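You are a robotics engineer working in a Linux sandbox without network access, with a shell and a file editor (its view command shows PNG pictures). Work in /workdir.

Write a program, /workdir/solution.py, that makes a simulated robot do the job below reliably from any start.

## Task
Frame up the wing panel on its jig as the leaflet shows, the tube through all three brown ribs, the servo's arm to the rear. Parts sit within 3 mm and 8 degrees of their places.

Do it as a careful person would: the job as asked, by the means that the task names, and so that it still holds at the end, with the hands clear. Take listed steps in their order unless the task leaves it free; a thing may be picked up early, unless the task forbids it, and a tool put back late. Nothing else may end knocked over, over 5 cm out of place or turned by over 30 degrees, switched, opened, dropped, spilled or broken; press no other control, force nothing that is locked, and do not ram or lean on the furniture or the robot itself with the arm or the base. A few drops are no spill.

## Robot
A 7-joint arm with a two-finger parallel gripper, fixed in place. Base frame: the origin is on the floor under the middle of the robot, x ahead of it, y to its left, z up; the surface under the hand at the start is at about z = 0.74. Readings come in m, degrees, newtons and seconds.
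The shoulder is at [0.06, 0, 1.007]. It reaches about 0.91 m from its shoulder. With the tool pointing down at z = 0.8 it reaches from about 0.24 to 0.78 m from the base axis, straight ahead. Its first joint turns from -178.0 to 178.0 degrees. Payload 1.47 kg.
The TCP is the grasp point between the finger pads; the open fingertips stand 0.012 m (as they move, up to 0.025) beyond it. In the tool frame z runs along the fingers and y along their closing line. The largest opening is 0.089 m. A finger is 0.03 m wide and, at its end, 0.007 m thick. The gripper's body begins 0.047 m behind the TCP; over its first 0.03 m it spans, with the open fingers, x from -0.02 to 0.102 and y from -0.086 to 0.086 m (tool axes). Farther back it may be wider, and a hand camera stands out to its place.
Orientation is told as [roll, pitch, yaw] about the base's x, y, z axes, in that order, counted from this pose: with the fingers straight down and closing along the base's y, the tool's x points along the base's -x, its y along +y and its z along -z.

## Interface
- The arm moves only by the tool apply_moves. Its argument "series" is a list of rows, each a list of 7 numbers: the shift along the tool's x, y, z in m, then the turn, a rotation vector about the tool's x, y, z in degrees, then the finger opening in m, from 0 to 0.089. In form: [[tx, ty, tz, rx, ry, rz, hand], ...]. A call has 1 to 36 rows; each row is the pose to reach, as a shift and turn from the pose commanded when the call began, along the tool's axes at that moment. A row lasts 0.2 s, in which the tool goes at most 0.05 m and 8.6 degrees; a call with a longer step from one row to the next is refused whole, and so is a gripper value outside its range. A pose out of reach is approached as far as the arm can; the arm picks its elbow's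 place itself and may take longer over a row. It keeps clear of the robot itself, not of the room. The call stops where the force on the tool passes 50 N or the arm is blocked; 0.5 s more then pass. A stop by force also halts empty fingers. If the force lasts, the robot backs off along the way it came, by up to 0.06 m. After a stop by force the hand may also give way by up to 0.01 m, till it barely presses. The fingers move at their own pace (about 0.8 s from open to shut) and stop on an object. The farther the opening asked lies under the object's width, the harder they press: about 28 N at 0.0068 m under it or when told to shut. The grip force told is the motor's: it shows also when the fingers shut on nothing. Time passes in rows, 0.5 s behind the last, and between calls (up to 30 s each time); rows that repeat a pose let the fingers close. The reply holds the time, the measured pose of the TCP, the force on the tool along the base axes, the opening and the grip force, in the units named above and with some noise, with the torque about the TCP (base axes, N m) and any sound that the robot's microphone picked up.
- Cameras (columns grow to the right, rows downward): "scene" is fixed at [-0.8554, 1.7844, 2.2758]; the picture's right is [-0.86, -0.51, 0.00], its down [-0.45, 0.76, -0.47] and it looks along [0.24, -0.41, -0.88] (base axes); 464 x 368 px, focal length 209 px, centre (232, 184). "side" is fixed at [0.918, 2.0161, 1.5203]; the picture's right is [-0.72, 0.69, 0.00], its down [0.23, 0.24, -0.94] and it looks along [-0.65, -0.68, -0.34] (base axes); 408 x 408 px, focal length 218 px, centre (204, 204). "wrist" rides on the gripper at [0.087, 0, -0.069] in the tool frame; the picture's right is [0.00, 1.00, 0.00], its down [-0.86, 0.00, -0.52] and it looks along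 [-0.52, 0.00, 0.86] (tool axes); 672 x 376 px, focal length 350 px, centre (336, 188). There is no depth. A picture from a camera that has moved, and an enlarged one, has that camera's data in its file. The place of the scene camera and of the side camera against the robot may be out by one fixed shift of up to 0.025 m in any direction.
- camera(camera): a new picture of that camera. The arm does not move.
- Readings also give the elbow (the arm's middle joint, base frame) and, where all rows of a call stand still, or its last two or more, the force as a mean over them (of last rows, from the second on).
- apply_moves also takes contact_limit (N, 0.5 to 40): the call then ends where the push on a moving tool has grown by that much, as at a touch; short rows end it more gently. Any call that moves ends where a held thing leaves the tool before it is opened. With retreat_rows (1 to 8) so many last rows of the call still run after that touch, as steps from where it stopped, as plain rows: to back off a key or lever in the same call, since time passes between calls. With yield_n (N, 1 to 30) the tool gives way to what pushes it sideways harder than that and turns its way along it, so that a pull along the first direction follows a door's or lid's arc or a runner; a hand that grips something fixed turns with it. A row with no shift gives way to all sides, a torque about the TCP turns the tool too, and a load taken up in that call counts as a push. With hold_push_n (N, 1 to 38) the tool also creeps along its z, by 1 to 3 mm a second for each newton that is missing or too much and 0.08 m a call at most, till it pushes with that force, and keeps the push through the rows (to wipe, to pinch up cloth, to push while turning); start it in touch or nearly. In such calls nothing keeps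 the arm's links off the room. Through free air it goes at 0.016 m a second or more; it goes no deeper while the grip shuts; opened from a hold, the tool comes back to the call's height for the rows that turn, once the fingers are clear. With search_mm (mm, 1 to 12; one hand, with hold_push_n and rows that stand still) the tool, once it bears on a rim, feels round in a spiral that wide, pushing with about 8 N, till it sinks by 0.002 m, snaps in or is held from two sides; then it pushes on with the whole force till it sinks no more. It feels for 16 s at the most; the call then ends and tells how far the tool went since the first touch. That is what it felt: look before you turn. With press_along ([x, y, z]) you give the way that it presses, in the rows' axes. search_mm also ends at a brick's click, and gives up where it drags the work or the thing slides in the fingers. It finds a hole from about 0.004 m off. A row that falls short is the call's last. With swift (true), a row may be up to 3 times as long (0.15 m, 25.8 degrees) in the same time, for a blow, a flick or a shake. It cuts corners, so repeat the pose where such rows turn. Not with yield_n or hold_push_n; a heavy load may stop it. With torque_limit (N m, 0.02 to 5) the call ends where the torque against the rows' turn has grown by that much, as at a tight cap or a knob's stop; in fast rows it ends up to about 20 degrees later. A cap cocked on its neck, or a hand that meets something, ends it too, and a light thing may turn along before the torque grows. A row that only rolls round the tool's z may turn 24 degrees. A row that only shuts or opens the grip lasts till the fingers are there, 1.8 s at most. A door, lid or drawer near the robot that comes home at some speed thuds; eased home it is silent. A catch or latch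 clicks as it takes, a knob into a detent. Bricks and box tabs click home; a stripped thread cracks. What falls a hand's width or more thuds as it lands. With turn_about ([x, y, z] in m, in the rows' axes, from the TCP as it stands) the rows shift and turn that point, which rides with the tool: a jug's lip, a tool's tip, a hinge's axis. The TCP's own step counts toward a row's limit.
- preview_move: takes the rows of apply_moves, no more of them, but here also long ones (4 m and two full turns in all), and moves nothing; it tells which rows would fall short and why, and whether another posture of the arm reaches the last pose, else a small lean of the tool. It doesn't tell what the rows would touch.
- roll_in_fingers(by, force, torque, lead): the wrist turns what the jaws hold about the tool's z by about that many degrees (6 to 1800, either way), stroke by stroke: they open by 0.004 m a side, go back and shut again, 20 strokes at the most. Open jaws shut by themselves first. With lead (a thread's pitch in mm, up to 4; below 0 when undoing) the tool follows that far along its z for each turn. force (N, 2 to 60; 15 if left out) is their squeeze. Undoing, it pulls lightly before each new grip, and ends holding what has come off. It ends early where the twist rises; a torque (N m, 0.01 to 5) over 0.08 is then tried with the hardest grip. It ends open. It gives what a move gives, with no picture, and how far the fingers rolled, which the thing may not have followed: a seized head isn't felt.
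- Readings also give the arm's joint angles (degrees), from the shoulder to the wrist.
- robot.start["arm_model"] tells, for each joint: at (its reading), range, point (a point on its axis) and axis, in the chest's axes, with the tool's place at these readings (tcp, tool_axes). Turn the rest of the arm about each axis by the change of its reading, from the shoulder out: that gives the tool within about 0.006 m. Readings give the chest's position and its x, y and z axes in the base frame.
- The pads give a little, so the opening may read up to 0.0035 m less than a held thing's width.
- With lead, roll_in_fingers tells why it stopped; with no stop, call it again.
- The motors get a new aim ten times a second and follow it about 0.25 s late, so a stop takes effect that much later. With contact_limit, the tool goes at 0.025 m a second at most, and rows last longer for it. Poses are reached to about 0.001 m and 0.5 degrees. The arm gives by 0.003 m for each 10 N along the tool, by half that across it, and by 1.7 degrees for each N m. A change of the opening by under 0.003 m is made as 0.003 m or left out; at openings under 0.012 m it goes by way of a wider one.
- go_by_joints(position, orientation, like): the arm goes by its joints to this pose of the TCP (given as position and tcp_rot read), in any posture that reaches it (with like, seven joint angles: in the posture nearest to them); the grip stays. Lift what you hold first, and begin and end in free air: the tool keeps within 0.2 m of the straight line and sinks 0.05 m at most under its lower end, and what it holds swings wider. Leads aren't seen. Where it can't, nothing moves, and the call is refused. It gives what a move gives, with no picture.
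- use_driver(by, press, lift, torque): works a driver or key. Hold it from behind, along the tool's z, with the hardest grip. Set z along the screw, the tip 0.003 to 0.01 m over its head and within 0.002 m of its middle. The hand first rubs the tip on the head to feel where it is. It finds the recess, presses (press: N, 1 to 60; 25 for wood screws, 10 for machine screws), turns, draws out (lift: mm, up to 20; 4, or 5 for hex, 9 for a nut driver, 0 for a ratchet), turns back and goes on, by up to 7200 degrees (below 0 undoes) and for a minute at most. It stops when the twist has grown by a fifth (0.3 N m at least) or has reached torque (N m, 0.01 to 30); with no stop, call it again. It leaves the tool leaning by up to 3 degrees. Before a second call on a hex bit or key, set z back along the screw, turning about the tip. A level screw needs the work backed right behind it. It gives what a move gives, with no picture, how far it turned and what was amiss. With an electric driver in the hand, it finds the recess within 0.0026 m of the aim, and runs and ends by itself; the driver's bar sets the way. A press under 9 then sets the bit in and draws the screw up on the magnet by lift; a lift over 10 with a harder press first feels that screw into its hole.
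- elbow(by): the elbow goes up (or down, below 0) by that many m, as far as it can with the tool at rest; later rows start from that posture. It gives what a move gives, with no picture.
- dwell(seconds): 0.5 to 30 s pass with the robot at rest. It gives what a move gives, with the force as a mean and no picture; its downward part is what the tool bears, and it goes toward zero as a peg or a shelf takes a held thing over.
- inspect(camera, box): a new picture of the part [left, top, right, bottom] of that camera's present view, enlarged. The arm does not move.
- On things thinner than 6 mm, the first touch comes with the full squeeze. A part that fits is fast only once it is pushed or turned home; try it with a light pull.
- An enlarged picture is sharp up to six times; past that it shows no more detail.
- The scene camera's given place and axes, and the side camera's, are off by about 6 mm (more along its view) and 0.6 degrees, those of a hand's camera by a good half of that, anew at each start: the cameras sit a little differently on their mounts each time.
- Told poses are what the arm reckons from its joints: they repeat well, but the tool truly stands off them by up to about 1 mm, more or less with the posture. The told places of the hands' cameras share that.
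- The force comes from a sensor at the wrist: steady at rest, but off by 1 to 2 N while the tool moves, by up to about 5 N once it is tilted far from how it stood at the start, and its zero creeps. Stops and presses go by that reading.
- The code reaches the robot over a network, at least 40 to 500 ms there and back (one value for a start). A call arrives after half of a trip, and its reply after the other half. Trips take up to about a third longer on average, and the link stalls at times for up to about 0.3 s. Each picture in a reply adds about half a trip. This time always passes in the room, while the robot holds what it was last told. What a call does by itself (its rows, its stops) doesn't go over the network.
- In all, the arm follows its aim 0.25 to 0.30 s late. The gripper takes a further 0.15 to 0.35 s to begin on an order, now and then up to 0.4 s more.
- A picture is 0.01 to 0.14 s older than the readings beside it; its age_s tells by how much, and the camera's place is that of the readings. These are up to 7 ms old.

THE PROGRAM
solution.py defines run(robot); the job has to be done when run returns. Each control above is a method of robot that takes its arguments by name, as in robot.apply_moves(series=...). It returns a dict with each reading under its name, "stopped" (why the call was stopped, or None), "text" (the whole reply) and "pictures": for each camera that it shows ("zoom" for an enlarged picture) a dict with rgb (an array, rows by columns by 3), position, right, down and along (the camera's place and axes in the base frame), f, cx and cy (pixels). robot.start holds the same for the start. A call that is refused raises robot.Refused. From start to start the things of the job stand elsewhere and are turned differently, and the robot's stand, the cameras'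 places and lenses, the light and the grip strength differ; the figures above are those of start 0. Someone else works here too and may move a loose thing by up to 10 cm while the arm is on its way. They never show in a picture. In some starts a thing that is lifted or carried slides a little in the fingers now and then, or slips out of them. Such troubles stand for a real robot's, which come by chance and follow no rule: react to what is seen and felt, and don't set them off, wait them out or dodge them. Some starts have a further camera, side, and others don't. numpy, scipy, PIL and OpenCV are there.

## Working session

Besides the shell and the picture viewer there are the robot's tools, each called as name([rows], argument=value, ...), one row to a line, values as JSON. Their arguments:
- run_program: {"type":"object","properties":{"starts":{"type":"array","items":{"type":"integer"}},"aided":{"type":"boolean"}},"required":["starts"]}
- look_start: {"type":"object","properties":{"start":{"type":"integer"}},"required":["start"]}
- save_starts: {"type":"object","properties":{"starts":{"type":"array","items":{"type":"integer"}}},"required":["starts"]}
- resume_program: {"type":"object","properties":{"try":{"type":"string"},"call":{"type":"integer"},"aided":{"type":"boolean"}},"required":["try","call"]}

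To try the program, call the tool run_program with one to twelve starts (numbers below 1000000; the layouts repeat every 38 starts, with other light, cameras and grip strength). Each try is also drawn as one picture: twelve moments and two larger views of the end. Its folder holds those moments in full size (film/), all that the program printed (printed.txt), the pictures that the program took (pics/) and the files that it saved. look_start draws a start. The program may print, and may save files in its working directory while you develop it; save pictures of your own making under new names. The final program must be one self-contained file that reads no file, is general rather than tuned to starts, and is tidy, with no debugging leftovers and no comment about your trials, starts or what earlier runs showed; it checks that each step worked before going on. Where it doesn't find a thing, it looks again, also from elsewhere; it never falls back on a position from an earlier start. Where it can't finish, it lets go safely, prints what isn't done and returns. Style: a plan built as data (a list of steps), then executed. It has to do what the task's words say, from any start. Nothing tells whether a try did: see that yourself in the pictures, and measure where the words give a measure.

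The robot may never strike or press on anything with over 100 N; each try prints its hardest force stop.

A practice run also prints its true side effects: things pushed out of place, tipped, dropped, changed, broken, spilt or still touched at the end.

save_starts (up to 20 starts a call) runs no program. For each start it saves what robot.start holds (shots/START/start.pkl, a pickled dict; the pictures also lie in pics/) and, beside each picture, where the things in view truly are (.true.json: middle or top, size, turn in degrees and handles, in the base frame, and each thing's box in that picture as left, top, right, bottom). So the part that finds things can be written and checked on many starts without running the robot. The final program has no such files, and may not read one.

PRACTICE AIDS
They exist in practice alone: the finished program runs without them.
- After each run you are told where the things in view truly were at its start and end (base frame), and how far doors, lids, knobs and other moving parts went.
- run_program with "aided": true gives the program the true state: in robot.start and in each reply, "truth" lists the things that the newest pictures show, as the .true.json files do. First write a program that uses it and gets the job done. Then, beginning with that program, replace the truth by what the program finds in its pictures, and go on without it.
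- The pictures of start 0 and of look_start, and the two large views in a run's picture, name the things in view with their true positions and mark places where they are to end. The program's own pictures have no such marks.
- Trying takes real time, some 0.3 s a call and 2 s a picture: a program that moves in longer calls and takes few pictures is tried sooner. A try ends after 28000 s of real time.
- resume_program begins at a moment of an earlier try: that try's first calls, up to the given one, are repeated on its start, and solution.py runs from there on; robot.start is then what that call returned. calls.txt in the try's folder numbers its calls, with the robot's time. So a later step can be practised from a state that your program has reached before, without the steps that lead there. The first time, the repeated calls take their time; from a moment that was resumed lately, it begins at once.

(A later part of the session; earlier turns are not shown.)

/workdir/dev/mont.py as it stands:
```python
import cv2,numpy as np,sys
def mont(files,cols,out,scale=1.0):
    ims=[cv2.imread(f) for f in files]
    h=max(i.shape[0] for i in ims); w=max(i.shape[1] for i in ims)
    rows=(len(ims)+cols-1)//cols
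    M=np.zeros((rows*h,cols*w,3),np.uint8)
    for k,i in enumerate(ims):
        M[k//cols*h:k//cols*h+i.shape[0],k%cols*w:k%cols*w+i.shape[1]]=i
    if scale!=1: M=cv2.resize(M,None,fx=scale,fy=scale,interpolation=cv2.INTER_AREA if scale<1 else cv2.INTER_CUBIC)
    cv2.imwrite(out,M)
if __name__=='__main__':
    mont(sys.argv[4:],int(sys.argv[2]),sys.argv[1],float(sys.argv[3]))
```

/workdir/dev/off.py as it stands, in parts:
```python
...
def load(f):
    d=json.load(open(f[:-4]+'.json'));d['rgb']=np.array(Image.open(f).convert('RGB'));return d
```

```bash
cd /workdir; cut -c1-150 runs/014_start3/printed.txt | head -175
```

```text
JIG [669.97 -41.77 761.13   0.19   0.14  -0.23] [ 0.4  -0.98 -3.87  0.1  -0.2  -0.03]
tall spar 36.7
   fit[locate] 0.96 511 [ 0.8   0.33  1.57  0.01 -0.16  0.16] T-m [ 0.2  1.3 -1. ] yaw 0.0 tilt 0
   fit[take] 0.91 481 [ 0.   -0.15  0.01 -0.1   0.01 -0.13] T-m [ 0.2  1.5 -1. ] yaw 0.0 tilt 0
   fit[sight] 0.98 230 [ 0.   -0.29  0.   -0.   -0.   -0.09] T-m [-0.4  2.8 -1.2] yaw -90.0 tilt 0
   jig[sight] 0.93 312 [ 0.56 -0.77  0.34 -0.01 -0.03  0.02]
   rows {'hold_push_n': 6} tips [-34.75  18.91   9.69] F [-2.29  0.31  4.8 ] M [-0.2, 0.0, 0.09] w 3.0 
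   rows {'hold_push_n': 6} tips [-34.91  18.59   7.81] F [-1.3  0.9  5.7] M [-0.22, 0.05, 0.05] w 2.7 
   rows {'hold_push_n': 6} tips [-34.81  18.59   7.79] F [-1.2  0.6  5.7] M [-0.19, 0.04, 0.07] w 3.0 
   rows {'hold_push_n': 6} tips [-34.82  18.59   7.79] F [-1.  -0.5  5.9] M [-0.06, 0.07, 0.03] w 3.0 
   rows {'hold_push_n': 6} tips [-34.68  18.69   7.79] F [-0.9 -0.5  5.5] M [0.01, 0.07, 0.06] w 3.0 
   rows {'hold_push_n': 6} tips [-34.68  18.79   7.79] F [-0.9 -0.6  5.6] M [0.0, 0.06, 0.07] w 3.0 
   rows {'hold_push_n': 6} tips [-34.52  18.79   7.79] F [-1.5  0.4  6. ] M [-0.02, 0.08, 0.05] w 3.0 
   rows {'hold_push_n': 6} tips [-34.52  18.69   7.79] F [-1.5  0.5  6. ] M [-0.03, 0.11, 0.12] w 3.0 
   rows {'hold_push_n': 6} tips [-34.48  18.59   7.79] F [-1.9 -0.4  7.3] M [-0.04, 0.07, 0.12] w 3.0 
   rows {'hold_push_n': 6} tips [-34.52  18.59   7.81] F [-2.5  0.5  7.7] M [-0.07, 0.09, 0.08] w 2.7 
   rows {'hold_push_n': 6} tips [-34.92  18.69   7.81] F [-2.   0.4  7.4] M [0.1, 0.14, 0.03] w 2.7 
   rows {'hold_push_n': 6} tips [-34.82  18.79   7.71] F [-2.5  0.3  7.8] M [-0.05, 0.08, -0.02] w 2.7 
   rows {'hold_push_n': 6} tips [-34.73  18.89   7.71] F [-2.4  0.3  7.5] M [0.05, 0.12, 0.07] w 2.7 
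   rows {'hold_push_n': 6} tips [-34.63  18.99   7.81] F [-1.6  0.6  6.1] M [-0.06, 0.09, 0.06] w 2.7 
   rows {'hold_push_n': 6} tips [-34.43  18.99   7.71] F [-1.9  0.6  6.4] M [-0.08, 0.08, 0.08] w 2.7 
   rows {'hold_push_n': 6} tips [-34.38  18.99   7.79] F [0.1 0.7 4.8] M [-0.03, 0.02, 0.05] w 3.0 
   rows {'hold_push_n': 6} tips [-34.08  18.89   8.29] F [0.2 0.6 5.1] M [0.0, 0.05, 0.11] w 3.0 
   rows {'hold_push_n': 6} tips [-34.08  18.89   8.29] F [0.4 0.7 5. ] M [-0.01, 0.07, 0.11] w 3.0 
   rows {'hold_push_n': 6} tips [-34.08  18.79   8.19] F [0.2 0.7 5. ] M [-0.06, 0.04, 0.06] w 3.0 
   rows {'hold_push_n': 1} tips [-34.97  18.49   8.11] F [0.58 0.36 1.9 ] M [-0.02, 0.07, 0.01] w 2.7 
   jig[error] 0.87 997 [ 0.77 -0.36  0.28 -0.08 -0.18  0.03]
   fit[error] 0.78 401 [-2.95  1.08  4.65 -0.29 -1.64  0.44] T-m [ 0.1 -2.1 -0. ] yaw -90.0 tilt 2
   ERR 10.5 [-2.95  1.08  4.65 -0.29 -1.64  0.44]
low spar 105.2
   fit[locate] 0.95 511 [ 0.74  0.32  1.53  0.17 -0.35  0.16] T-m [ 0.4  1.4 -0.8] yaw 0.0 tilt 0
   fit[take] 0.88 545 [ 0.   -0.39  0.02  0.    0.01 -0.13] T-m [ 0.4  1.8 -0.9] yaw 0.0 tilt 0
   fit[sight] 0.77 212 [ 0.   -0.12  0.   -0.   -0.   -0.09] T-m [-0.7  2.9 -2.2] yaw -90.0 tilt 1
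   jig[sight] 0.91 280 [ 0.74 -0.31 -0.03 -0.02 -0.06 -0.05]
   rows {'hold_push_n': 6} tips [34.78 20.17  8.36] F [-3.26  0.49  4.97] M [0.09, 0.07, 0.04] w 3.0 
   rows {'hold_push_n': 6} tips [34.59 20.21  4.28] F [-0.6  0.8  0.9] M [-0.26, 0.02, 0.11] w 2.7 
   rows {'hold_push_n': 6} tips [34.73 20.25  4.18] F [-3.6  0.9  6.6] M [-0.22, 0.11, 0.1] w 2.7 
   rows {'hold_push_n': 1} tips [34.65 20.15  4.38] F [-2.15  0.47  2.37] M [-0.19, 0.12, 0.13] w 2.7 
   jig[error] 0.84 867 [ 0.91 -0.25  0.37 -0.16 -0.08  0.05]
   fit[error] 0.79 421 [-4.75  0.16  0.55 -0.54 -0.06 -0.  ] T-m [-0.1 -2.6 -1. ] yaw -90.0 tilt 0
   ERR 4.8 [-4.75  0.16  0.55 -0.54 -0.06 -0.  ]
brown rib 1 149.6
   fit[locate] 0.83 179 [-0.3  -0.2  -0.49  0.06 -0.03 -0.03] T-m [-0.6  1.5 -1.2] yaw -90.0 tilt 0
   fit[take] 0.80 118 [ 0.45 -0.38 -0.01 -0.02 -0.01  0.01] T-m [-1.   1.9 -1.2] yaw -90.0 tilt 0
   fit[sight] 0.93 57 [ 0.   -0.19  0.   -0.   -0.   -0.04] T-m [-0.2  2.   0.2] yaw -90.0 tilt 0
   jig[sight] 0.91 226 [ 0.17 -0.23 -0.6   0.01 -0.02 -0.04]
   rows {'hold_push_n': 6} tips [  0.9  159.86   7.2 ] F [-0.49  0.2   2.6 ] M [0.04, 0.11, 0.01] w 3.0 
   rows {'hold_push_n': 1} tips [  0.2  159.91   7.3 ] F [0.03 0.49 2.27] M [0.0, -0.03, 0.01] w 3.0 
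   jig[error] 0.94 542 [ 0.28 -0.31 -0.63  0.02 -0.08 -0.01]
   fit[error] 0.94 143 [ 0.6  -0.27  0.49  0.24  0.1  -0.11] T-m [-0.5  1.4 -1.1] yaw -90.0 tilt 0
   ERR 0.9 [ 0.6  -0.27  0.49  0.24  0.1  -0.11]
brown rib 2 180.1
   fit[locate] 0.83 171 [-0.76  0.55 -0.53  0.26  0.02  0.06] T-m [-0.4  1.5 -1. ] yaw -90.0 tilt 0
   fit[take] 0.75 119 [ 0.51 -0.04 -0.01 -0.01 -0.01 -0.03] T-m [-0.9  1.5 -1. ] yaw -90.0 tilt 0
   fit[sight] 0.97 61 [-0.   -0.23  0.    0.   -0.   -0.13] T-m [-0.   2.3 -1. ] yaw -90.0 tilt 0
   jig[sight] 0.93 248 [ 0.13 -0.45 -0.57 -0.01 -0.06 -0.03]
   rows {'hold_push_n': 6} tips [ -0.12 119.88   9.54] F [-0.59 -0.04  3.54] M [0.0, 0.2, -0.01] w 2.7 
   rows {'hold_push_n': 1} tips [ -0.72 119.83   9.83] F [0.34 0.19 2.16] M [0.02, 0.01, 0.01] w 2.7 
   jig[error] 0.96 649 [ 0.38 -0.27 -0.58 -0.02 -0.06  0.02]
   fit[error] 0.98 146 [ 0.18 -0.11  1.05 -0.69 -0.03  0.13] T-m [ 0.   2.  -0.5] yaw -90.0 tilt 1
   ERR 1.1 [ 0.18 -0.11  1.05 -0.69 -0.03  0.13]
brown rib 3 209.1
   fit[locate] 0.83 180 [-0.4  -0.3  -1.15  0.03 -0.06 -0.02] T-m [-0.9  1.6 -0.9] yaw -90.0 tilt 0
   fit[take] 0.79 124 [ 0.1  -0.27 -0.01 -0.04 -0.01 -0.  ] T-m [-1.   1.9 -0.9] yaw -90.0 tilt 0
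   fit[sight] 0.96 54 [-0.   -0.12  0.   -0.   -0.   -0.11] T-m [-0.1  1.4 -0.8] yaw -90.0 tilt 0
   jig[sight] 1.00 344 [ 0.5  -0.05 -0.42  0.01 -0.04 -0.04]
   rows {'hold_push_n': 6} tips [-0.2  80.18  9.69] F [-0.04  0.19  3.17] M [-0.05, 0.2, 0.01] w 2.7 
   rows {'hold_push_n': 1} tips [-1.36 80.04  9.99] F [0.89 0.44 2.42] M [0.04, 0.01, 0.01] w 2.7 
   jig[error] 0.99 745 [ 0.46 -0.24 -0.26 -0.01 -0.07  0.03]
   fit[error] 0.97 142 [-0.42  0.02  1.4  -0.49  0.45  0.02] T-m [-0.4  1.9 -0. ] yaw -90.0 tilt 2
   ERR 1.9 [-0.42  0.02  1.4  -0.49  0.45  0.02]
pale rib 1 238.7
   fit[locate] 0.75 159 [-0.65 -0.41 -0.78 -0.18 -0.11 -0.  ] T-m [-0.4  1.7 -1. ] yaw -90.0 tilt 0
   fit[take] 0.70 116 [ 0.73 -0.3  -0.   -0.05 -0.01  0.05] T-m [-1.1  2.  -1. ] yaw -90.0 tilt 0
   fit[sight] 0.90 54 [ 0.   -0.27 -0.    0.    0.   -0.05] T-m [-0.   2.2 -0.6] yaw -90.0 tilt 1
   jig[sight] 0.94 350 [ 0.71 -0.25 -0.24  0.01 -0.01 -0.03]
   rows {'hold_push_n': 6} tips [ 0.26 39.69 11.  ] F [-1.01  0.22  3.53] M [-0.01, 0.14, -0.02] w 3.0 
   rows {'hold_push_n': 6} tips [ 0.5  39.73 10.9 ] F [-0.3  0.4  4.8] M [-0.01, 0.19, -0.01] w 3.0 
   rows {'hold_push_n': 6} tips [ 0.5  39.73 10.9 ] F [-0.2  0.2  4.9] M [0.01, 0.18, -0.01] w 3.0 
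   rows {'hold_push_n': 6} tips [ 0.56 39.73 10.8 ] F [-0.3  0.5  5.8] M [-0.02, 0.28, -0.01] w 3.0 
   rows {'hold_push_n': 6} tips [ 0.56 39.73 10.8 ] F [-0.6  0.2  5.9] M [0.01, 0.24, -0.01] w 3.0 
   rows {'hold_push_n': 6} tips [ 0.56 39.83 10.8 ] F [-0.7  0.5  5.7] M [-0.01, 0.22, 0.0] w 3.0 
   rows {'hold_push_n': 6} tips [ 0.6  39.93 10.8 ] F [-0.7  0.3  6.2] M [0.01, 0.26, -0.01] w 3.0 
   rows {'hold_push_n': 6} tips [ 0.56 39.93 10.8 ] F [0.  0.6 4.7] M [-0.03, 0.23, -0.02] w 3.0 
   rows {'hold_push_n': 6} tips [ 0.6  39.83 10.8 ] F [-0.2  0.3  4.7] M [0.01, 0.19, -0.01] w 3.0 
   rows {'hold_push_n': 6} tips [ 0.6  39.73 10.8 ] F [-0.1  0.6  4.7] M [-0.05, 0.21, -0.01] w 3.0 
   rows {'hold_push_n': 6} tips [ 0.56 39.63 10.7 ] F [-0.8  0.2  6.1] M [0.01, 0.22, -0.01] w 3.0 
   rows {'hold_push_n': 6} tips [ 0.6  39.63 10.7 ] F [-0.3  0.3  5.9] M [0.01, 0.25, -0.01] w 3.0 
   rows {'hold_push_n': 6} tips [ 0.62 39.69 10.  ] F [-2.4  0.2  7.5] M [-0.02, 0.29, -0.01] w 3.0 
   rows {'hold_push_n': 6} tips [ 0.5  39.73 10.1 ] F [-0.1  0.4  5.4] M [-0.02, 0.21, -0.02] w 3.0 
   rows {'hold_push_n': 6} tips [ 0.7  39.79  9.6 ] F [-0.1  0.3  5.2] M [-0.02, 0.23, -0.01] w 3.0 
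   rows {'hold_push_n': 6} tips [ 0.56 40.13  9.4 ] F [-1.2  0.4  7.2] M [-0.01, 0.28, 0.0] w 3.0 
   rows {'hold_push_n': 6} tips [ 0.6  40.13  9.5 ] F [-0.5  0.5  6.1] M [-0.02, 0.25, 0.0] w 3.0 
   rows {'hold_push_n': 6} tips [ 0.6  40.23  9.5 ] F [0.1 0.7 4.4] M [-0.05, 0.19, 0.0] w 3.0 
   rows {'hold_push_n': 6} tips [ 0.6  40.23  9.5 ] F [0.  0.3 4.3] M [-0.01, 0.18, -0.01] w 3.0 
   rows {'hold_push_n': 1} tips [-0.1  40.12  9.5 ] F [0.81 0.46 2.57] M [-0.03, 0.03, -0.02] w 3.0 
   jig[error] 0.94 768 [ 0.67 -0.23 -0.16 -0.03 -0.11  0.06]
   fit[error] 0.88 129 [-0.07 -0.69  2.12 -1.86  1.04  0.47] T-m [ 0.1  2.3 -0.7] yaw -90.0 tilt 2
   ERR 3.5 [-0.07 -0.69  2.12 -1.86  1.04  0.47]
pale rib 2 296.7
   fit[locate] 0.76 159 [-0.82  0.05 -1.53 -0.13  0.03  0.03] T-m [-0.2  1.9  0.2] yaw -90.0 tilt 0
   fit[take] 0.74 117 [-0.09  0.17  0.02 -0.12  0.02  0.09] T-m [-0.1  1.7  0.1] yaw -90.0 tilt 0
   fit[sight] 0.79 52 [ 0.   -0.22 -0.   -0.    0.    0.02] T-m [-0.1  1.7  0.8] yaw -90.0 tilt 1
   jig[sight] 0.91 333 [ 1.05 -0.2   0.2   0.07 -0.13 -0.02]
   rows {'hold_push_n': 6} tips [-0.32  0.4  11.24] F [-1.88  0.08  3.52] M [0.02, 0.15, -0.01] w 3.0 
   rows {'hold_push_n': 6} tips [-0.32  0.4  11.24] F [-2.2  0.3  5.6] M [-0.01, 0.19, -0.01] w 3.0 
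   rows {'hold_push_n': 6} tips [-0.22  0.4  11.14] F [-2.3  0.4  5.5] M [-0.02, 0.19, -0.01] w 3.0 
   rows {'hold_push_n': 6} tips [-0.32 -0.02  7.34] F [-3.9  0.4  7.6] M [0.0, 0.29, 0.0] w 3.0 
   rows {'hold_push_n': 1} tips [-0.32 -0.02  7.44] F [-0.41  0.14  1.63] M [0.01, 0.01, 0.0] w 3.0 
   jig[error] 0.88 706 [ 0.8  -0.15 -0.16 -0.01 -0.09  0.02]
   fit[error] 0.89 132 [ 0.74 -0.27  0.34 -0.43 -0.66  0.04] T-m [-0.4  2.1 -0.8] yaw -90.0 tilt 0
   ERR 1.3 [ 0.74 -0.27  0.34 -0.43 -0.66  0.04]
pale rib 3 331.1
   fit[locate] 0.75 160 [-0.34 -0.46 -1.   -0.19 -0.03  0.01] T-m [-0.8  1.7 -0.9] yaw -90.0 tilt 0
   fit[take] 0.70 105 [ 0.06  0.12  0.01 -0.04  0.    0.04] T-m [-0.9  1.6 -0.9] yaw -90.0 tilt 0
   fit[sight] 0.85 51 [-0.   -0.18  0.   -0.   -0.   -0.05] T-m [-0.8  1.9 -0.2] yaw -90.0 tilt 1
   jig[sight] 0.86 276 [ 1.06 -0.15  0.4   0.11 -0.15 -0.04]
   rows {'hold_push_n': 6} tips [  0.92 -39.52   8.77] F [-1.69  0.09  3.18] M [0.03, -0.09, 0.0] w 3.0 
   rows {'hold_push_n': 1} tips [  0.44 -39.62   9.07] F [-0.2   0.11  2.2 ] M [-0.02, -0.05, 0.0] w 3.0 
   jig[error] 0.85 551 [ 0.83 -0.1   0.37  0.06 -0.15  0.01]
   fit[error] 0.70 105 [ 0.45  0.29 -1.4  -1.42 -1.87  0.05] T-m [0.3 1.3 0.6] yaw -90.0 tilt 0
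   ERR 3.5 [ 0.45  0.29 -1.4  -1.42 -1.87  0.05]
pale rib 4 362.1
   fit[locate] 0.76 149 [-0.53  0.37 -0.62 -0.07 -0.07  0.08] T-m [-0.8  1.6 -1. ] yaw -90.0 tilt 0
   fit[take] 0.71 114 [-0.09 -0.36 -0.   -0.02 -0.01  0.02] T-m [-0.7  2.  -1. ] yaw -90.0 tilt 0
   fit[sight] 0.54 43 [ 0.   -1.13 -0.    0.   -0.    0.53] T-m [ 0.   2.5 -0.3] yaw -90.0 tilt 0
   jig[sight] 0.91 289 [ 0.98 -0.29  0.24  0.02 -0.05 -0.04]
   rows {'hold_push_n': 6} tips [  0.87 -79.68  10.75] F [-2.35  0.27  2.99] M [0.0, -0.07, 0.01] w 2.7 
   rows {'hold_push_n': 1} tips [  0.88 -79.67  11.04] F [-1.64  0.19  2.  ] M [0.02, -0.07, 0.0] w 2.7 
   jig[error] 0.85 490 [ 0.72 -0.08  0.18  0.05 -0.15 -0.01]
   fit[error] 0.72 108 [ 0.88 -0.34 -1.27  0.2  -2.04  0.22] T-m [0.2 2.3 0.8] yaw -90.0 tilt 0
   ERR 3.6 [ 0.88 -0.34 -1.27  0.2  -2.04  0.22]
pale rib 5 394.1
   fit[locate] 0.76 162 [-0.7  -0.35 -1.6  -0.11 -0.02  0.03] T-m [-0.8  1.7 -0.6] yaw -90.0 tilt 0
   fit[take] 0.63 99 [ 0.19 -0.36  0.01 -0.07  0.01  0.04] T-m [-1.   2.  -0.6] yaw -90.0 tilt 0
   fit[sight] 0.78 53 [-0.   -0.42  0.   -0.   -0.    0.1 ] T-m [0.3 2.2 0.3] yaw -90.0 tilt 0
   jig[sight] 0.97 188 [ 1.05 -0.08  0.08  0.03 -0.04 -0.03]
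   rows {'hold_push_n': 6} tips [   1.05 -119.96    8.44] F [-0.95  0.29  3.53] M [-0.01, 0.1, -0.01] w 3.0 
   rows {'hold_push_n': 1} tips [  -0.15 -120.22    8.64] F [0.13 0.33 2.08] M [0.01, -0.03, 0.0] w 3.0 
   jig[error] 0.91 400 [ 1.08  0.03  0.16  0.08 -0.08 -0.04]
   fit[error] 0.81 120 [ 0.17 -0.54  0.25 -0.49 -0.88 -0.03] T-m [ 0.5  1.2 -0.5] yaw -90.0 tilt 0
   ERR 1.3 [ 0.17 -0.54  0.25 -0.49 -0.88 -0.03]
pale rib 6 426.9
   fit[locate] 0.79 148 [-0.54  0.36 -0.3  -0.11 -0.04  0.07] T-m [-0.9  1.6 -1.4] yaw -90.0 tilt 0
   fit[take] 0.73 123 [-0.07 -0.57  0.01 -0.06  0.    0.03] T-m [-0.9  2.2 -1.5] yaw -90.0 tilt 0
   fit[sight] 0.90 55 [-0.   -0.28  0.   -0.    0.   -0.09] T-m [ 0.3  1.4 -1. ] yaw -90.0 tilt 1
   jig[sight] 0.96 162 [ 0.96 -0.14  0.54  0.02  0.02  0.04]
   rows {'hold_push_n': 6} tips [   1.29 -159.86   12.24] F [-0.91  0.39  3.35] M [0.01, 0.05, 0.0] w 2.7 
   rows {'hold_push_n': 1} tips [   0.89 -159.72   12.34] F [0.03 0.16 2.59] M [0.01, -0.03, 0.0] w 2.7 
   jig[error] 0.86 261 [ 1.15  0.19  0.2  -0.01 -0.06  0.05]
   fit[error] 0.69 104 [ 0.56  0.07 -0.07 -0.26 -1.57 -0.16] T-m [ 0.1  1.5 -0.2] yaw -90.0 tilt 0
   ERR 1.9 [ 0.56  0.07 -0.07 -0.26 -1.57 -0.16]
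tube 460.0
   fit[locate] 0.92 147 [ 0.89  0.09 -1.36 -0.59 -0.08 -0.  ] T-m [-0.5  2.   0.5] yaw -90.0 tilt 0
   fit[take] 1.00 90 [-0.04  0.22 -0.01 -0.   -0.   -0.07] T-m [-0.8  2.   0.5] yaw -90.0 tilt 0
   fit[sight] 0.89 57 [-0.   -0.57  0.    0.    0.   -0.22] T-m [-0.4  2.2  0.3] yaw -90.0 tilt 1
   jig[sight] 1.00 140 [ 0.93 -0.65 -0.5  -0.04  0.03  0.06]
   jig[error] 0.86 198 [ 0.9  -0.57 -0.66 -0.05  0.05  0.09]
   fit[error] 0.96 142 [0.46 1.28 0.05 6.08 0.15 0.13] T-m [-0.1  2.8 -0.4] yaw -90.0 tilt 0
   ERR 1.5 [0.46 1.28 0.05 6.08 0.15 0.13]
servo mount 504.8
   fit[locate] 0.67 219 [-0.1  -0.79 -0.97 -2.57 -0.97 -0.13] T-m [ 0.6  1.6 -0. ] yaw -92.0 tilt 0
   fit[take] 0.83 108 [ 0.43  0.51  0.01  0.08  0.   -0.16] T-m [ 0.2  1.1 -0. ] yaw -92.0 tilt 0
   fit[sight] 0.78 74 [-1.07  0.11  0.    0.   -0.   -0.27] T-m [-0.6  1.8  0.2] yaw -90.0 tilt 1
   jig[sight] 0.96 180 [ 1.39 -0.   -0.23 -0.03 -0.03 -0.03]
   rows {'hold_push_n': 6} tips [ 26.68 -60.66  13.19] F [-0.21 -0.16  2.56] M [-0.09, 0.02, -0.02] w 5.7 
   rows {'hold_push_n': 1} tips [ 25.69 -60.02  13.29] F [ 0.7  -0.55  2.7 ] M [-0.01, -0.01, 0.01] w 5.7 
   jig[error] 0.98 353 [ 0.63 -0.8  -0.41  0.07  0.05  0.06]
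   fit[error] 0.68 123 [ 0.03  1.35  1.17  1.46  1.65 -0.08] T-m [ 0.2  1.5 -0.6] yaw -90.0 tilt 0
   ERR 2.9 [ 0.03  1.35  1.17  1.46  1.65 -0.08]
servo 552.3
   fit[locate] 0.60 60 [-2.18  2.5   1.01  3.27  7.03  1.95] T-m [0.7 2.2 0.6] yaw -103.0 tilt 0
   fit[take] 0.62 29 [ 0.5   0.03 -0.    0.02  0.    0.71] T-m [0.2 2.3 0.6] yaw -103.0 tilt 0
   fit[sight] 0.56 18 [-0.   -0.57  0.    0.    0.    0.54] T-m [-0.3  1.5  0.8] yaw -90.0 tilt 6
   jig[sight] 0.89 169 [ 1.14  0.08 -0.03  0.14 -0.08 -0.04]
```

```bash
cd /workdir; cut -c1-150 runs/014_start3/printed.txt | sed -n 176,192p; echo; grep -v "hold_push\|jig\[" runs/014_start4/printed.txt | cut -c1-130 | grep -v "fit.take" | head -90; grep -c hold_push runs/014_start4/printed.txt
```

```text
   rows {'hold_push_n': 6} tips [  1.87 -59.1   22.54] F [-0.32 -0.06  5.2 ] M [-0.02, -0.01, -0.01] w 12.2 
   rows {'hold_push_n': 6} tips [  1.92 -59.1   22.54] F [ 1.1 -0.2  5.2] M [0.02, -0.03, 0.0] w 12.2 
   rows {'hold_push_n': 6} tips [  2.02 -59.4   22.54] F [ 1.1 -0.2  5. ] M [0.01, -0.01, 0.0] w 12.2 
   rows {'hold_push_n': 6} tips [  1.97 -59.5   22.54] F [0.1 0.  5.4] M [-0.04, 0.02, -0.01] w 12.2 
   rows {'hold_push_n': 6} tips [  0.11 -58.68  17.24] F [ 0.5 -0.2 -0.2] M [0.03, 0.05, -0.01] w 12.2 
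   rows {'hold_push_n': 1} tips [  0.52 -58.68  15.84] F [ 0.31 -0.05  0.33] M [-0.01, 0.05, -0.01] w 12.2 
   jig[error] 0.86 365 [ 1.03  0.15 -0.11  0.1  -0.08 -0.02]
   fit[error] 0.41 26 [-0.27  0.45 -0.29  1.31  0.1  -0.25] T-m [1.  0.7 0. ] yaw -91.0 tilt 0
   ERR 0.7 [-0.27  0.45 -0.29  1.31  0.1  -0.25]
trailing edge 591.7
   fit[locate] 0.79 243 [ 1.24  0.38  1.34  0.69 -0.12  0.13] T-m [ 0.3  1.4 -0.8] yaw 0.0 tilt 0
   fit[take] 0.88 127 [-0.   -0.21 -0.   -0.    0.01 -0.08] T-m [ 0.3  1.6 -0.8] yaw 0.0 tilt 0
   fit[sight] 0.90 65 [ 0.   -0.26 -0.   -0.    0.   -0.02] T-m [-0.2  1.7 -0.5] yaw -90.0 tilt 1
   jig[sight] 0.96 72 [ 0.85  0.3  -0.33 -0.02 -0.01 -0.04]
   rows {'hold_push_n': 6} tips [72.13 19.74  0.91] F [-2.75 -0.07  4.56] M [-0.03, 0.11, 0.13] w 25.5 
   rows {'hold_push_n': 6} tips [72.16 19.34  0.51] F [-7.9 -0.3  6.8] M [0.07, 0.12, -0.02] w 25.5 
   rows {'hold_push_n': 1} tips [72.17 19.34  0.71] F [-4.31 -0.32  1.86] M [0.06, 0.12, -0.02] w 25.5 

JIG [620.58 -91.02 761.65   0.03   0.06  -0.01] [-2.53  1.44 -1.1   0.4  -0.09  0.11]
tall spar 45.2
   fit[locate] 0.95 482 [ 0.26  0.01  0.37 -0.08 -0.06 -0.01] T-m [-0.8  1.  -0.9] yaw 0.0 tilt 0
   fit[sight] 0.99 199 [ 0.  -0.5  0.   0.  -0.  -0.1] T-m [-0.4  1.6 -0.6] yaw -90.0 tilt 0
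   fit[error] 0.80 400 [-3.52  0.1   0.55 -0.66  0.04 -0.01] T-m [-0.9 -2.5 -1.1] yaw -90.0 tilt 0
   ERR 3.6 [-3.52  0.1   0.55 -0.66  0.04 -0.01]
low spar 92.2
   fit[locate] 0.95 479 [ 0.19  0.03  0.03  0.17  0.1  -0.03] T-m [-0.7  1.  -0.6] yaw 0.0 tilt 0
   fit[sight] 0.89 193 [ 0.   -0.36  0.    0.   -0.   -0.14] T-m [-0.8  1.1 -2.5] yaw -90.0 tilt 1
   fit[error] 0.81 398 [-0.    0.13  0.59 -0.86  0.08  0.01] T-m [-0.5  0.3 -0.9] yaw -90.0 tilt 0
   ERR 0.9 [-0.    0.13  0.59 -0.86  0.08  0.01]
brown rib 1 175.4
   fit[locate] 0.84 176 [ 0.1  -0.08 -0.29  0.01 -0.06  0.  ] T-m [-0.7  1.1 -1.1] yaw -90.0 tilt 0
   fit[sight] 0.96 48 [-0.   -0.39  0.    0.   -0.   -0.  ] T-m [-0.6  0.2 -0.4] yaw -90.0 tilt 0
   fit[error] 0.93 138 [ 0.39 -0.24  0.23  0.25  0.01 -0.11] T-m [-0.7  0.6 -0.9] yaw -90.0 tilt 0
   ERR 0.6 [ 0.39 -0.24  0.23  0.25  0.01 -0.11]
brown rib 2 211.2
   fit[locate] 0.83 176 [ 0.23  0.11  0.24  0.25 -0.03 -0.03] T-m [-0.8  1.  -1.5] yaw -90.0 tilt 0
   fit[sight] 0.94 48 [-0.   -0.19  0.    0.   -0.   -0.09] T-m [-1.9  0.4 -0.2] yaw -90.0 tilt 0
   fit[error] 0.98 144 [-0.24  0.04  0.67  0.22  0.02  0.01] T-m [-1.   0.5 -1.4] yaw -90.0 tilt 0
   ERR 0.7 [-0.24  0.04  0.67  0.22  0.02  0.01]
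brown rib 3 245.0
   fit[locate] 0.85 178 [ 0.47 -0.03  0.6  -0.11 -0.08  0.04] T-m [-1.1  1.  -2. ] yaw -90.0 tilt 0
   fit[sight] 0.94 48 [ 0.   -0.24  0.    0.   -0.   -0.04] T-m [-2.4  0.5 -1.9] yaw -90.0 tilt 0
   fit[error] 0.97 140 [-0.38 -0.14  0.61  0.6   0.09 -0.11] T-m [-0.8  0.8 -1.5] yaw -90.0 tilt 0
   ERR 0.8 [-0.38 -0.14  0.61  0.6   0.09 -0.11]
pale rib 1 280.3
   fit[locate] 0.78 163 [-0.07 -0.09  0.02 -0.06 -0.08  0.02] T-m [-0.5  1.1 -1.4] yaw -90.0 tilt 0
   fit[sight] 0.52 54 [-0.   -0.7   0.    0.   -0.    0.23] T-m [-1.2  0.8 -0.6] yaw -90.0 tilt 0
   fit[error] 0.88 133 [ 0.51 -0.13  0.03 -0.45  0.05 -0.16] T-m [-1.   1.5 -1.4] yaw -90.0 tilt 0
   ERR 0.6 [ 0.51 -0.13  0.03 -0.45  0.05 -0.16]
pale rib 2 315.2
   fit[locate] 0.78 164 [ 0.3  -0.09  0.47 -0.04 -0.13  0.02] T-m [-0.9  1.1 -1.7] yaw -90.0 tilt 0
   fit[sight] 0.66 57 [-0.   -0.87  0.   -0.   -0.    0.41] T-m [-0.9  0.9 -1. ] yaw -90.0 tilt 0
   fit[error] 0.86 134 [-0.15 -0.36 -0.45 -0.82 -0.69  0.25] T-m [-0.1  1.8 -1. ] yaw -90.0 tilt 0
   ERR 1.4 [-0.15 -0.36 -0.45 -0.82 -0.69  0.25]
pale rib 3 350.5
   fit[locate] 0.77 164 [ 0.21 -0.08 -0.07 -0.18 -0.07  0.02] T-m [-0.8  1.  -1.3] yaw -90.0 tilt 0
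   fit[sight] 0.42 42 [-0.   -0.57  0.   -0.   -0.    0.06] T-m [-1.1  0.9 -0.9] yaw -90.0 tilt 1
   fit[error] 0.73 109 [-0.5   0.37 -1.25 -1.56 -0.27  0.11] T-m [-0.8  0.8  0. ] yaw -90.0 tilt 1
   ERR 1.9 [-0.5   0.37 -1.25 -1.56 -0.27  0.11]
pale rib 4 387.9
   fit[locate] 0.77 163 [ 0.21 -0.09 -0.14 -0.14 -0.06  0.02] T-m [-0.8  1.1 -1.1] yaw -90.0 tilt 0
   fit[sight] 0.70 74 [-0.   -1.24  0.   -0.   -0.    0.89] T-m [-1.   1.4 -0.6] yaw -90.0 tilt 0
   fit[error] 0.73 109 [-0.21  0.15 -0.36  0.72 -0.89 -0.5 ] T-m [ 0.   1.4 -0.7] yaw -91.0 tilt 0
   ERR 1.5 [-0.21  0.15 -0.36  0.72 -0.89 -0.5 ]
pale rib 5 425.1
   fit[locate] 0.78 162 [ 0.18  0.01 -0.22  0.   -0.11  0.01] T-m [-0.8  1.  -1.2] yaw -90.0 tilt 0
   fit[sight] 0.88 52 [ 0.   -0.73  0.    0.   -0.    0.27] T-m [-2.5  1.3 -1.1] yaw -90.0 tilt 1
   fit[error] 0.83 123 [-0.41 -0.53 -0.24 -0.34 -1.   -0.01] T-m [-0.8  0.9 -1. ] yaw -90.0 tilt 0
   ERR 1.5 [-0.41 -0.53 -0.24 -0.34 -1.   -0.01]
pale rib 6 463.2
   fit[locate] 0.77 162 [-0.03 -0.14 -0.18 -0.09 -0.05  0.01] T-m [-0.6  1.1 -1.1] yaw -90.0 tilt 0
   fit[sight] 0.67 72 [ 0.   -1.17 -0.    0.    0.    0.98] T-m [-0.5  2.  -1. ] yaw -90.0 tilt 0
   fit[error] 0.80 121 [ 0.08  0.1   0.23  0.52 -0.04 -0.9 ] T-m [-0.5  1.3 -0.9] yaw -91.0 tilt 0
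   ERR 1.1 [ 0.08  0.1   0.23  0.52 -0.04 -0.9 ]
tube 501.2
   fit[locate] 0.87 136 [ 0.63  0.46 -0.41  2.79 -0.08  0.07] T-m [-0.9  1.6 -0.4] yaw -90.0 tilt 0
   fit[sight] 0.89 55 [-0.   -0.23  0.    0.    0.    0.11] T-m [-1.3  1.9 -0.6] yaw -90.0 tilt 2
   rows {'contact_limit': 5} tips [-13.62 296.34   7.62] F [0.  1.4 0.2] M [-0.07, 0.01, 0.0] w 7.5 stopped in row 10: the force o
   rows {'contact_limit': 5} tips [-12.35 296.4    7.92] F [ 0.3  0.9 -0.2] M [-0.02, 0.03, 0.01] w 7.5 stopped in row 5: the forc
   fit[error] 0.90 129 [ 0.22  0.58 -0.48 -7.61  0.25 -0.3 ] T-m [-0.2  0.9 -0.2] yaw -90.0 tilt 0
   ERR 2.1 [ 0.22  0.58 -0.48 -7.61  0.25 -0.3 ]
servo mount 559.8
   fit[locate] 0.72 233 [ 0.03 -0.18 -0.31  0.37  0.    0.29] T-m [-0.3  0.4 -0.9] yaw -138.0 tilt 0
   fit[sight] 0.54 51 [-0.47  0.43 -0.   -0.   -0.   -1.03] T-m [-0.2  1.2 -0.7] yaw -90.0 tilt 1
   fit[error] 0.70 128 [0.14 0.4  1.43 1.77 1.27 1.34] T-m [-0.7  0.7 -1.6] yaw -89.0 tilt 0
   ERR 2.7 [0.14 0.4  1.43 1.77 1.27 1.34]
servo 625.5
   fit[locate] 0.50 50 [-1.52  3.22 -1.45  8.98  2.37  3.96] T-m [1.1 2.  1. ] yaw -3.0 tilt 0
   TROUBLE it is not where it was
trailing edge 640.3
   fit[locate] 0.88 257 [ 0.47 -0.14  0.31 -0.74  0.04  0.  ] T-m [-1.   1.1 -1.3] yaw 0.0 tilt 0
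   fit[sight] 0.88 66 [-0.   -0.64  0.    0.   -0.   -0.03] T-m [-0.9  1.5 -0.7] yaw -90.0 tilt 1
   fit[error] 0.85 233 [-0.17  3.04  4.69 18.73  0.18  0.09] T-m [-1.1  1.3 -0.9] yaw -90.0 tilt 19
   ERR 9.6 [-0.17  3.04  4.69 18.73  0.18  0.09]
leading edge 720.3
   fit[locate] 0.97 251 [ 0.58 -0.19  0.17  0.07 -0.12 -0.03] T-m [-1.1  1.2 -0.7] yaw 0.0 tilt 0
   fit[sight] 0.92 60 [-0.   -0.54 -0.    0.    0.   -0.11] T-m [-0.4  1.2 -0.3] yaw -90.0 tilt 0
   fit[error] 0.91 211 [-0.18  0.02 -1.03 -5.23  0.05 -0.05] T-m [-0.7  0.4  1. ] yaw -90.0 tilt 0
   ERR 2.1 [-0.18  0.02 -1.03 -5.23  0.05 -0.05]
top spar 775.1
   fit[locate] 0.90 226 [ 0.61 -0.03 -0.13  0.81 -0.01  0.04] T-m [-1.2  1.1 -0.4] yaw 0.0 tilt 0
   fit[sight] 0.53 49 [-0.   -0.43  0.    0.   -0.    0.06] T-m [-1.3  1.   0.1] yaw -90.0 tilt 1
   fit[error] 0.74 162 [ 0.46  0.8   0.62  1.88 -0.15 -0.03] T-m [-0.3  1.1 -0.6] yaw -90.0 tilt 0
   ERR 1.5 [ 0.46  0.8   0.62  1.88 -0.15 -0.03]
83
```

```bash
cd /workdir/runs; ls 014_start4/*.jpg 014_start3/*.jpg; python3 ../dev/mont.py /tmp/m.png 2 0.6 014_start4/v*.jpg
```

```text
014_start3/v070_sight_0.jpg
014_start3/v102_sight_0.jpg
014_start3/v104_error_0.jpg
014_start3/v104_error_1.jpg
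014_start4/v052_sight_0.jpg
014_start4/v064_sight_0.jpg
014_start4/v095_sight_0.jpg
014_start4/v100_locate_0.jpg
014_start4/v100_locate_1.jpg
014_start4/v126_sight_0.jpg
```

View /tmp/m.png

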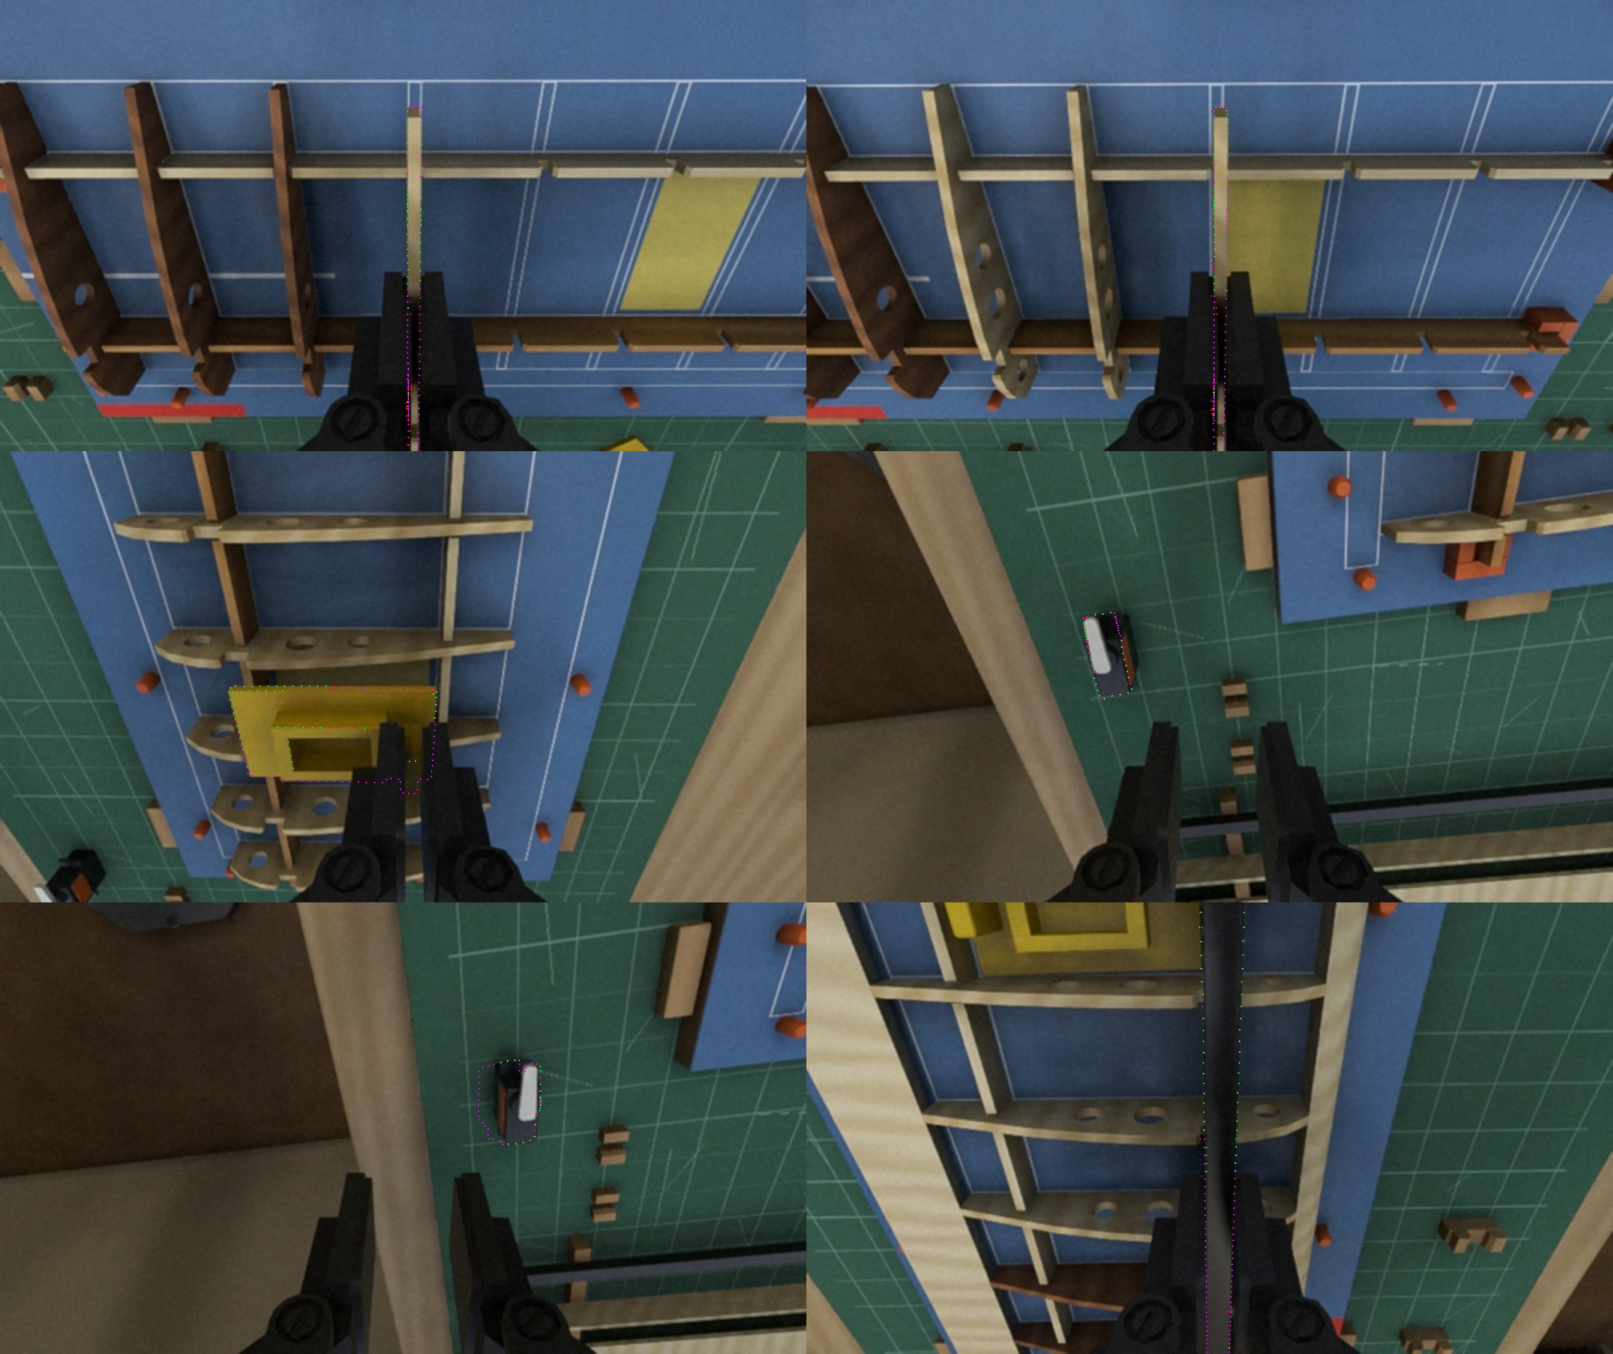

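```bash
cd /workdir; ls runs/009_start0; python3 - <<'E'
import pickle
d=pickle.load(open('/workdir/runs/009_start0/servo0.pkl','rb'));print(type(d), d.keys() if isinstance(d,dict) else len(d))
E
python3 dev/mont.py /tmp/m.png 4 0.6 runs/009_start0/servo?.png runs/009_start0/mount?.png runs/009_start0/end*.png
```

```text
cal00.pkl
cal00.png
cal01.pkl
cal01.png
cal02.pkl
cal02.png
cal03.pkl
cal03.png
cal04.pkl
cal04.png
cal05.pkl
cal05.png
cal06.pkl
cal06.png
calls.txt
end0.pkl
end0.png
end1.pkl
end1.png
end2.pkl
end2.png
film
film.png
mount0.pkl
mount0.png
mount1.pkl
mount1.png
mount2.pkl
mount2.png
mount3.pkl
mount3.png
pics
printed.txt
rib0.pkl
rib0.png
rib1.pkl
rib1.png
rib2.pkl
rib2.png
ribb0.pkl
ribb0.png
ribb1.pkl
ribb1.png
ribb2.pkl
ribb2.png
ribw.pkl
ribw.png
servo0.pkl
servo0.png
servo1.pkl
servo1.png
servo2.pkl
servo2.png
servo3.pkl
servo3.png
solution.py
<class 'dict'> dict_keys(['position', 'right', 'down', 'along', 'f', 'cx', 'cy', 'age_s', 'rgb'])
```

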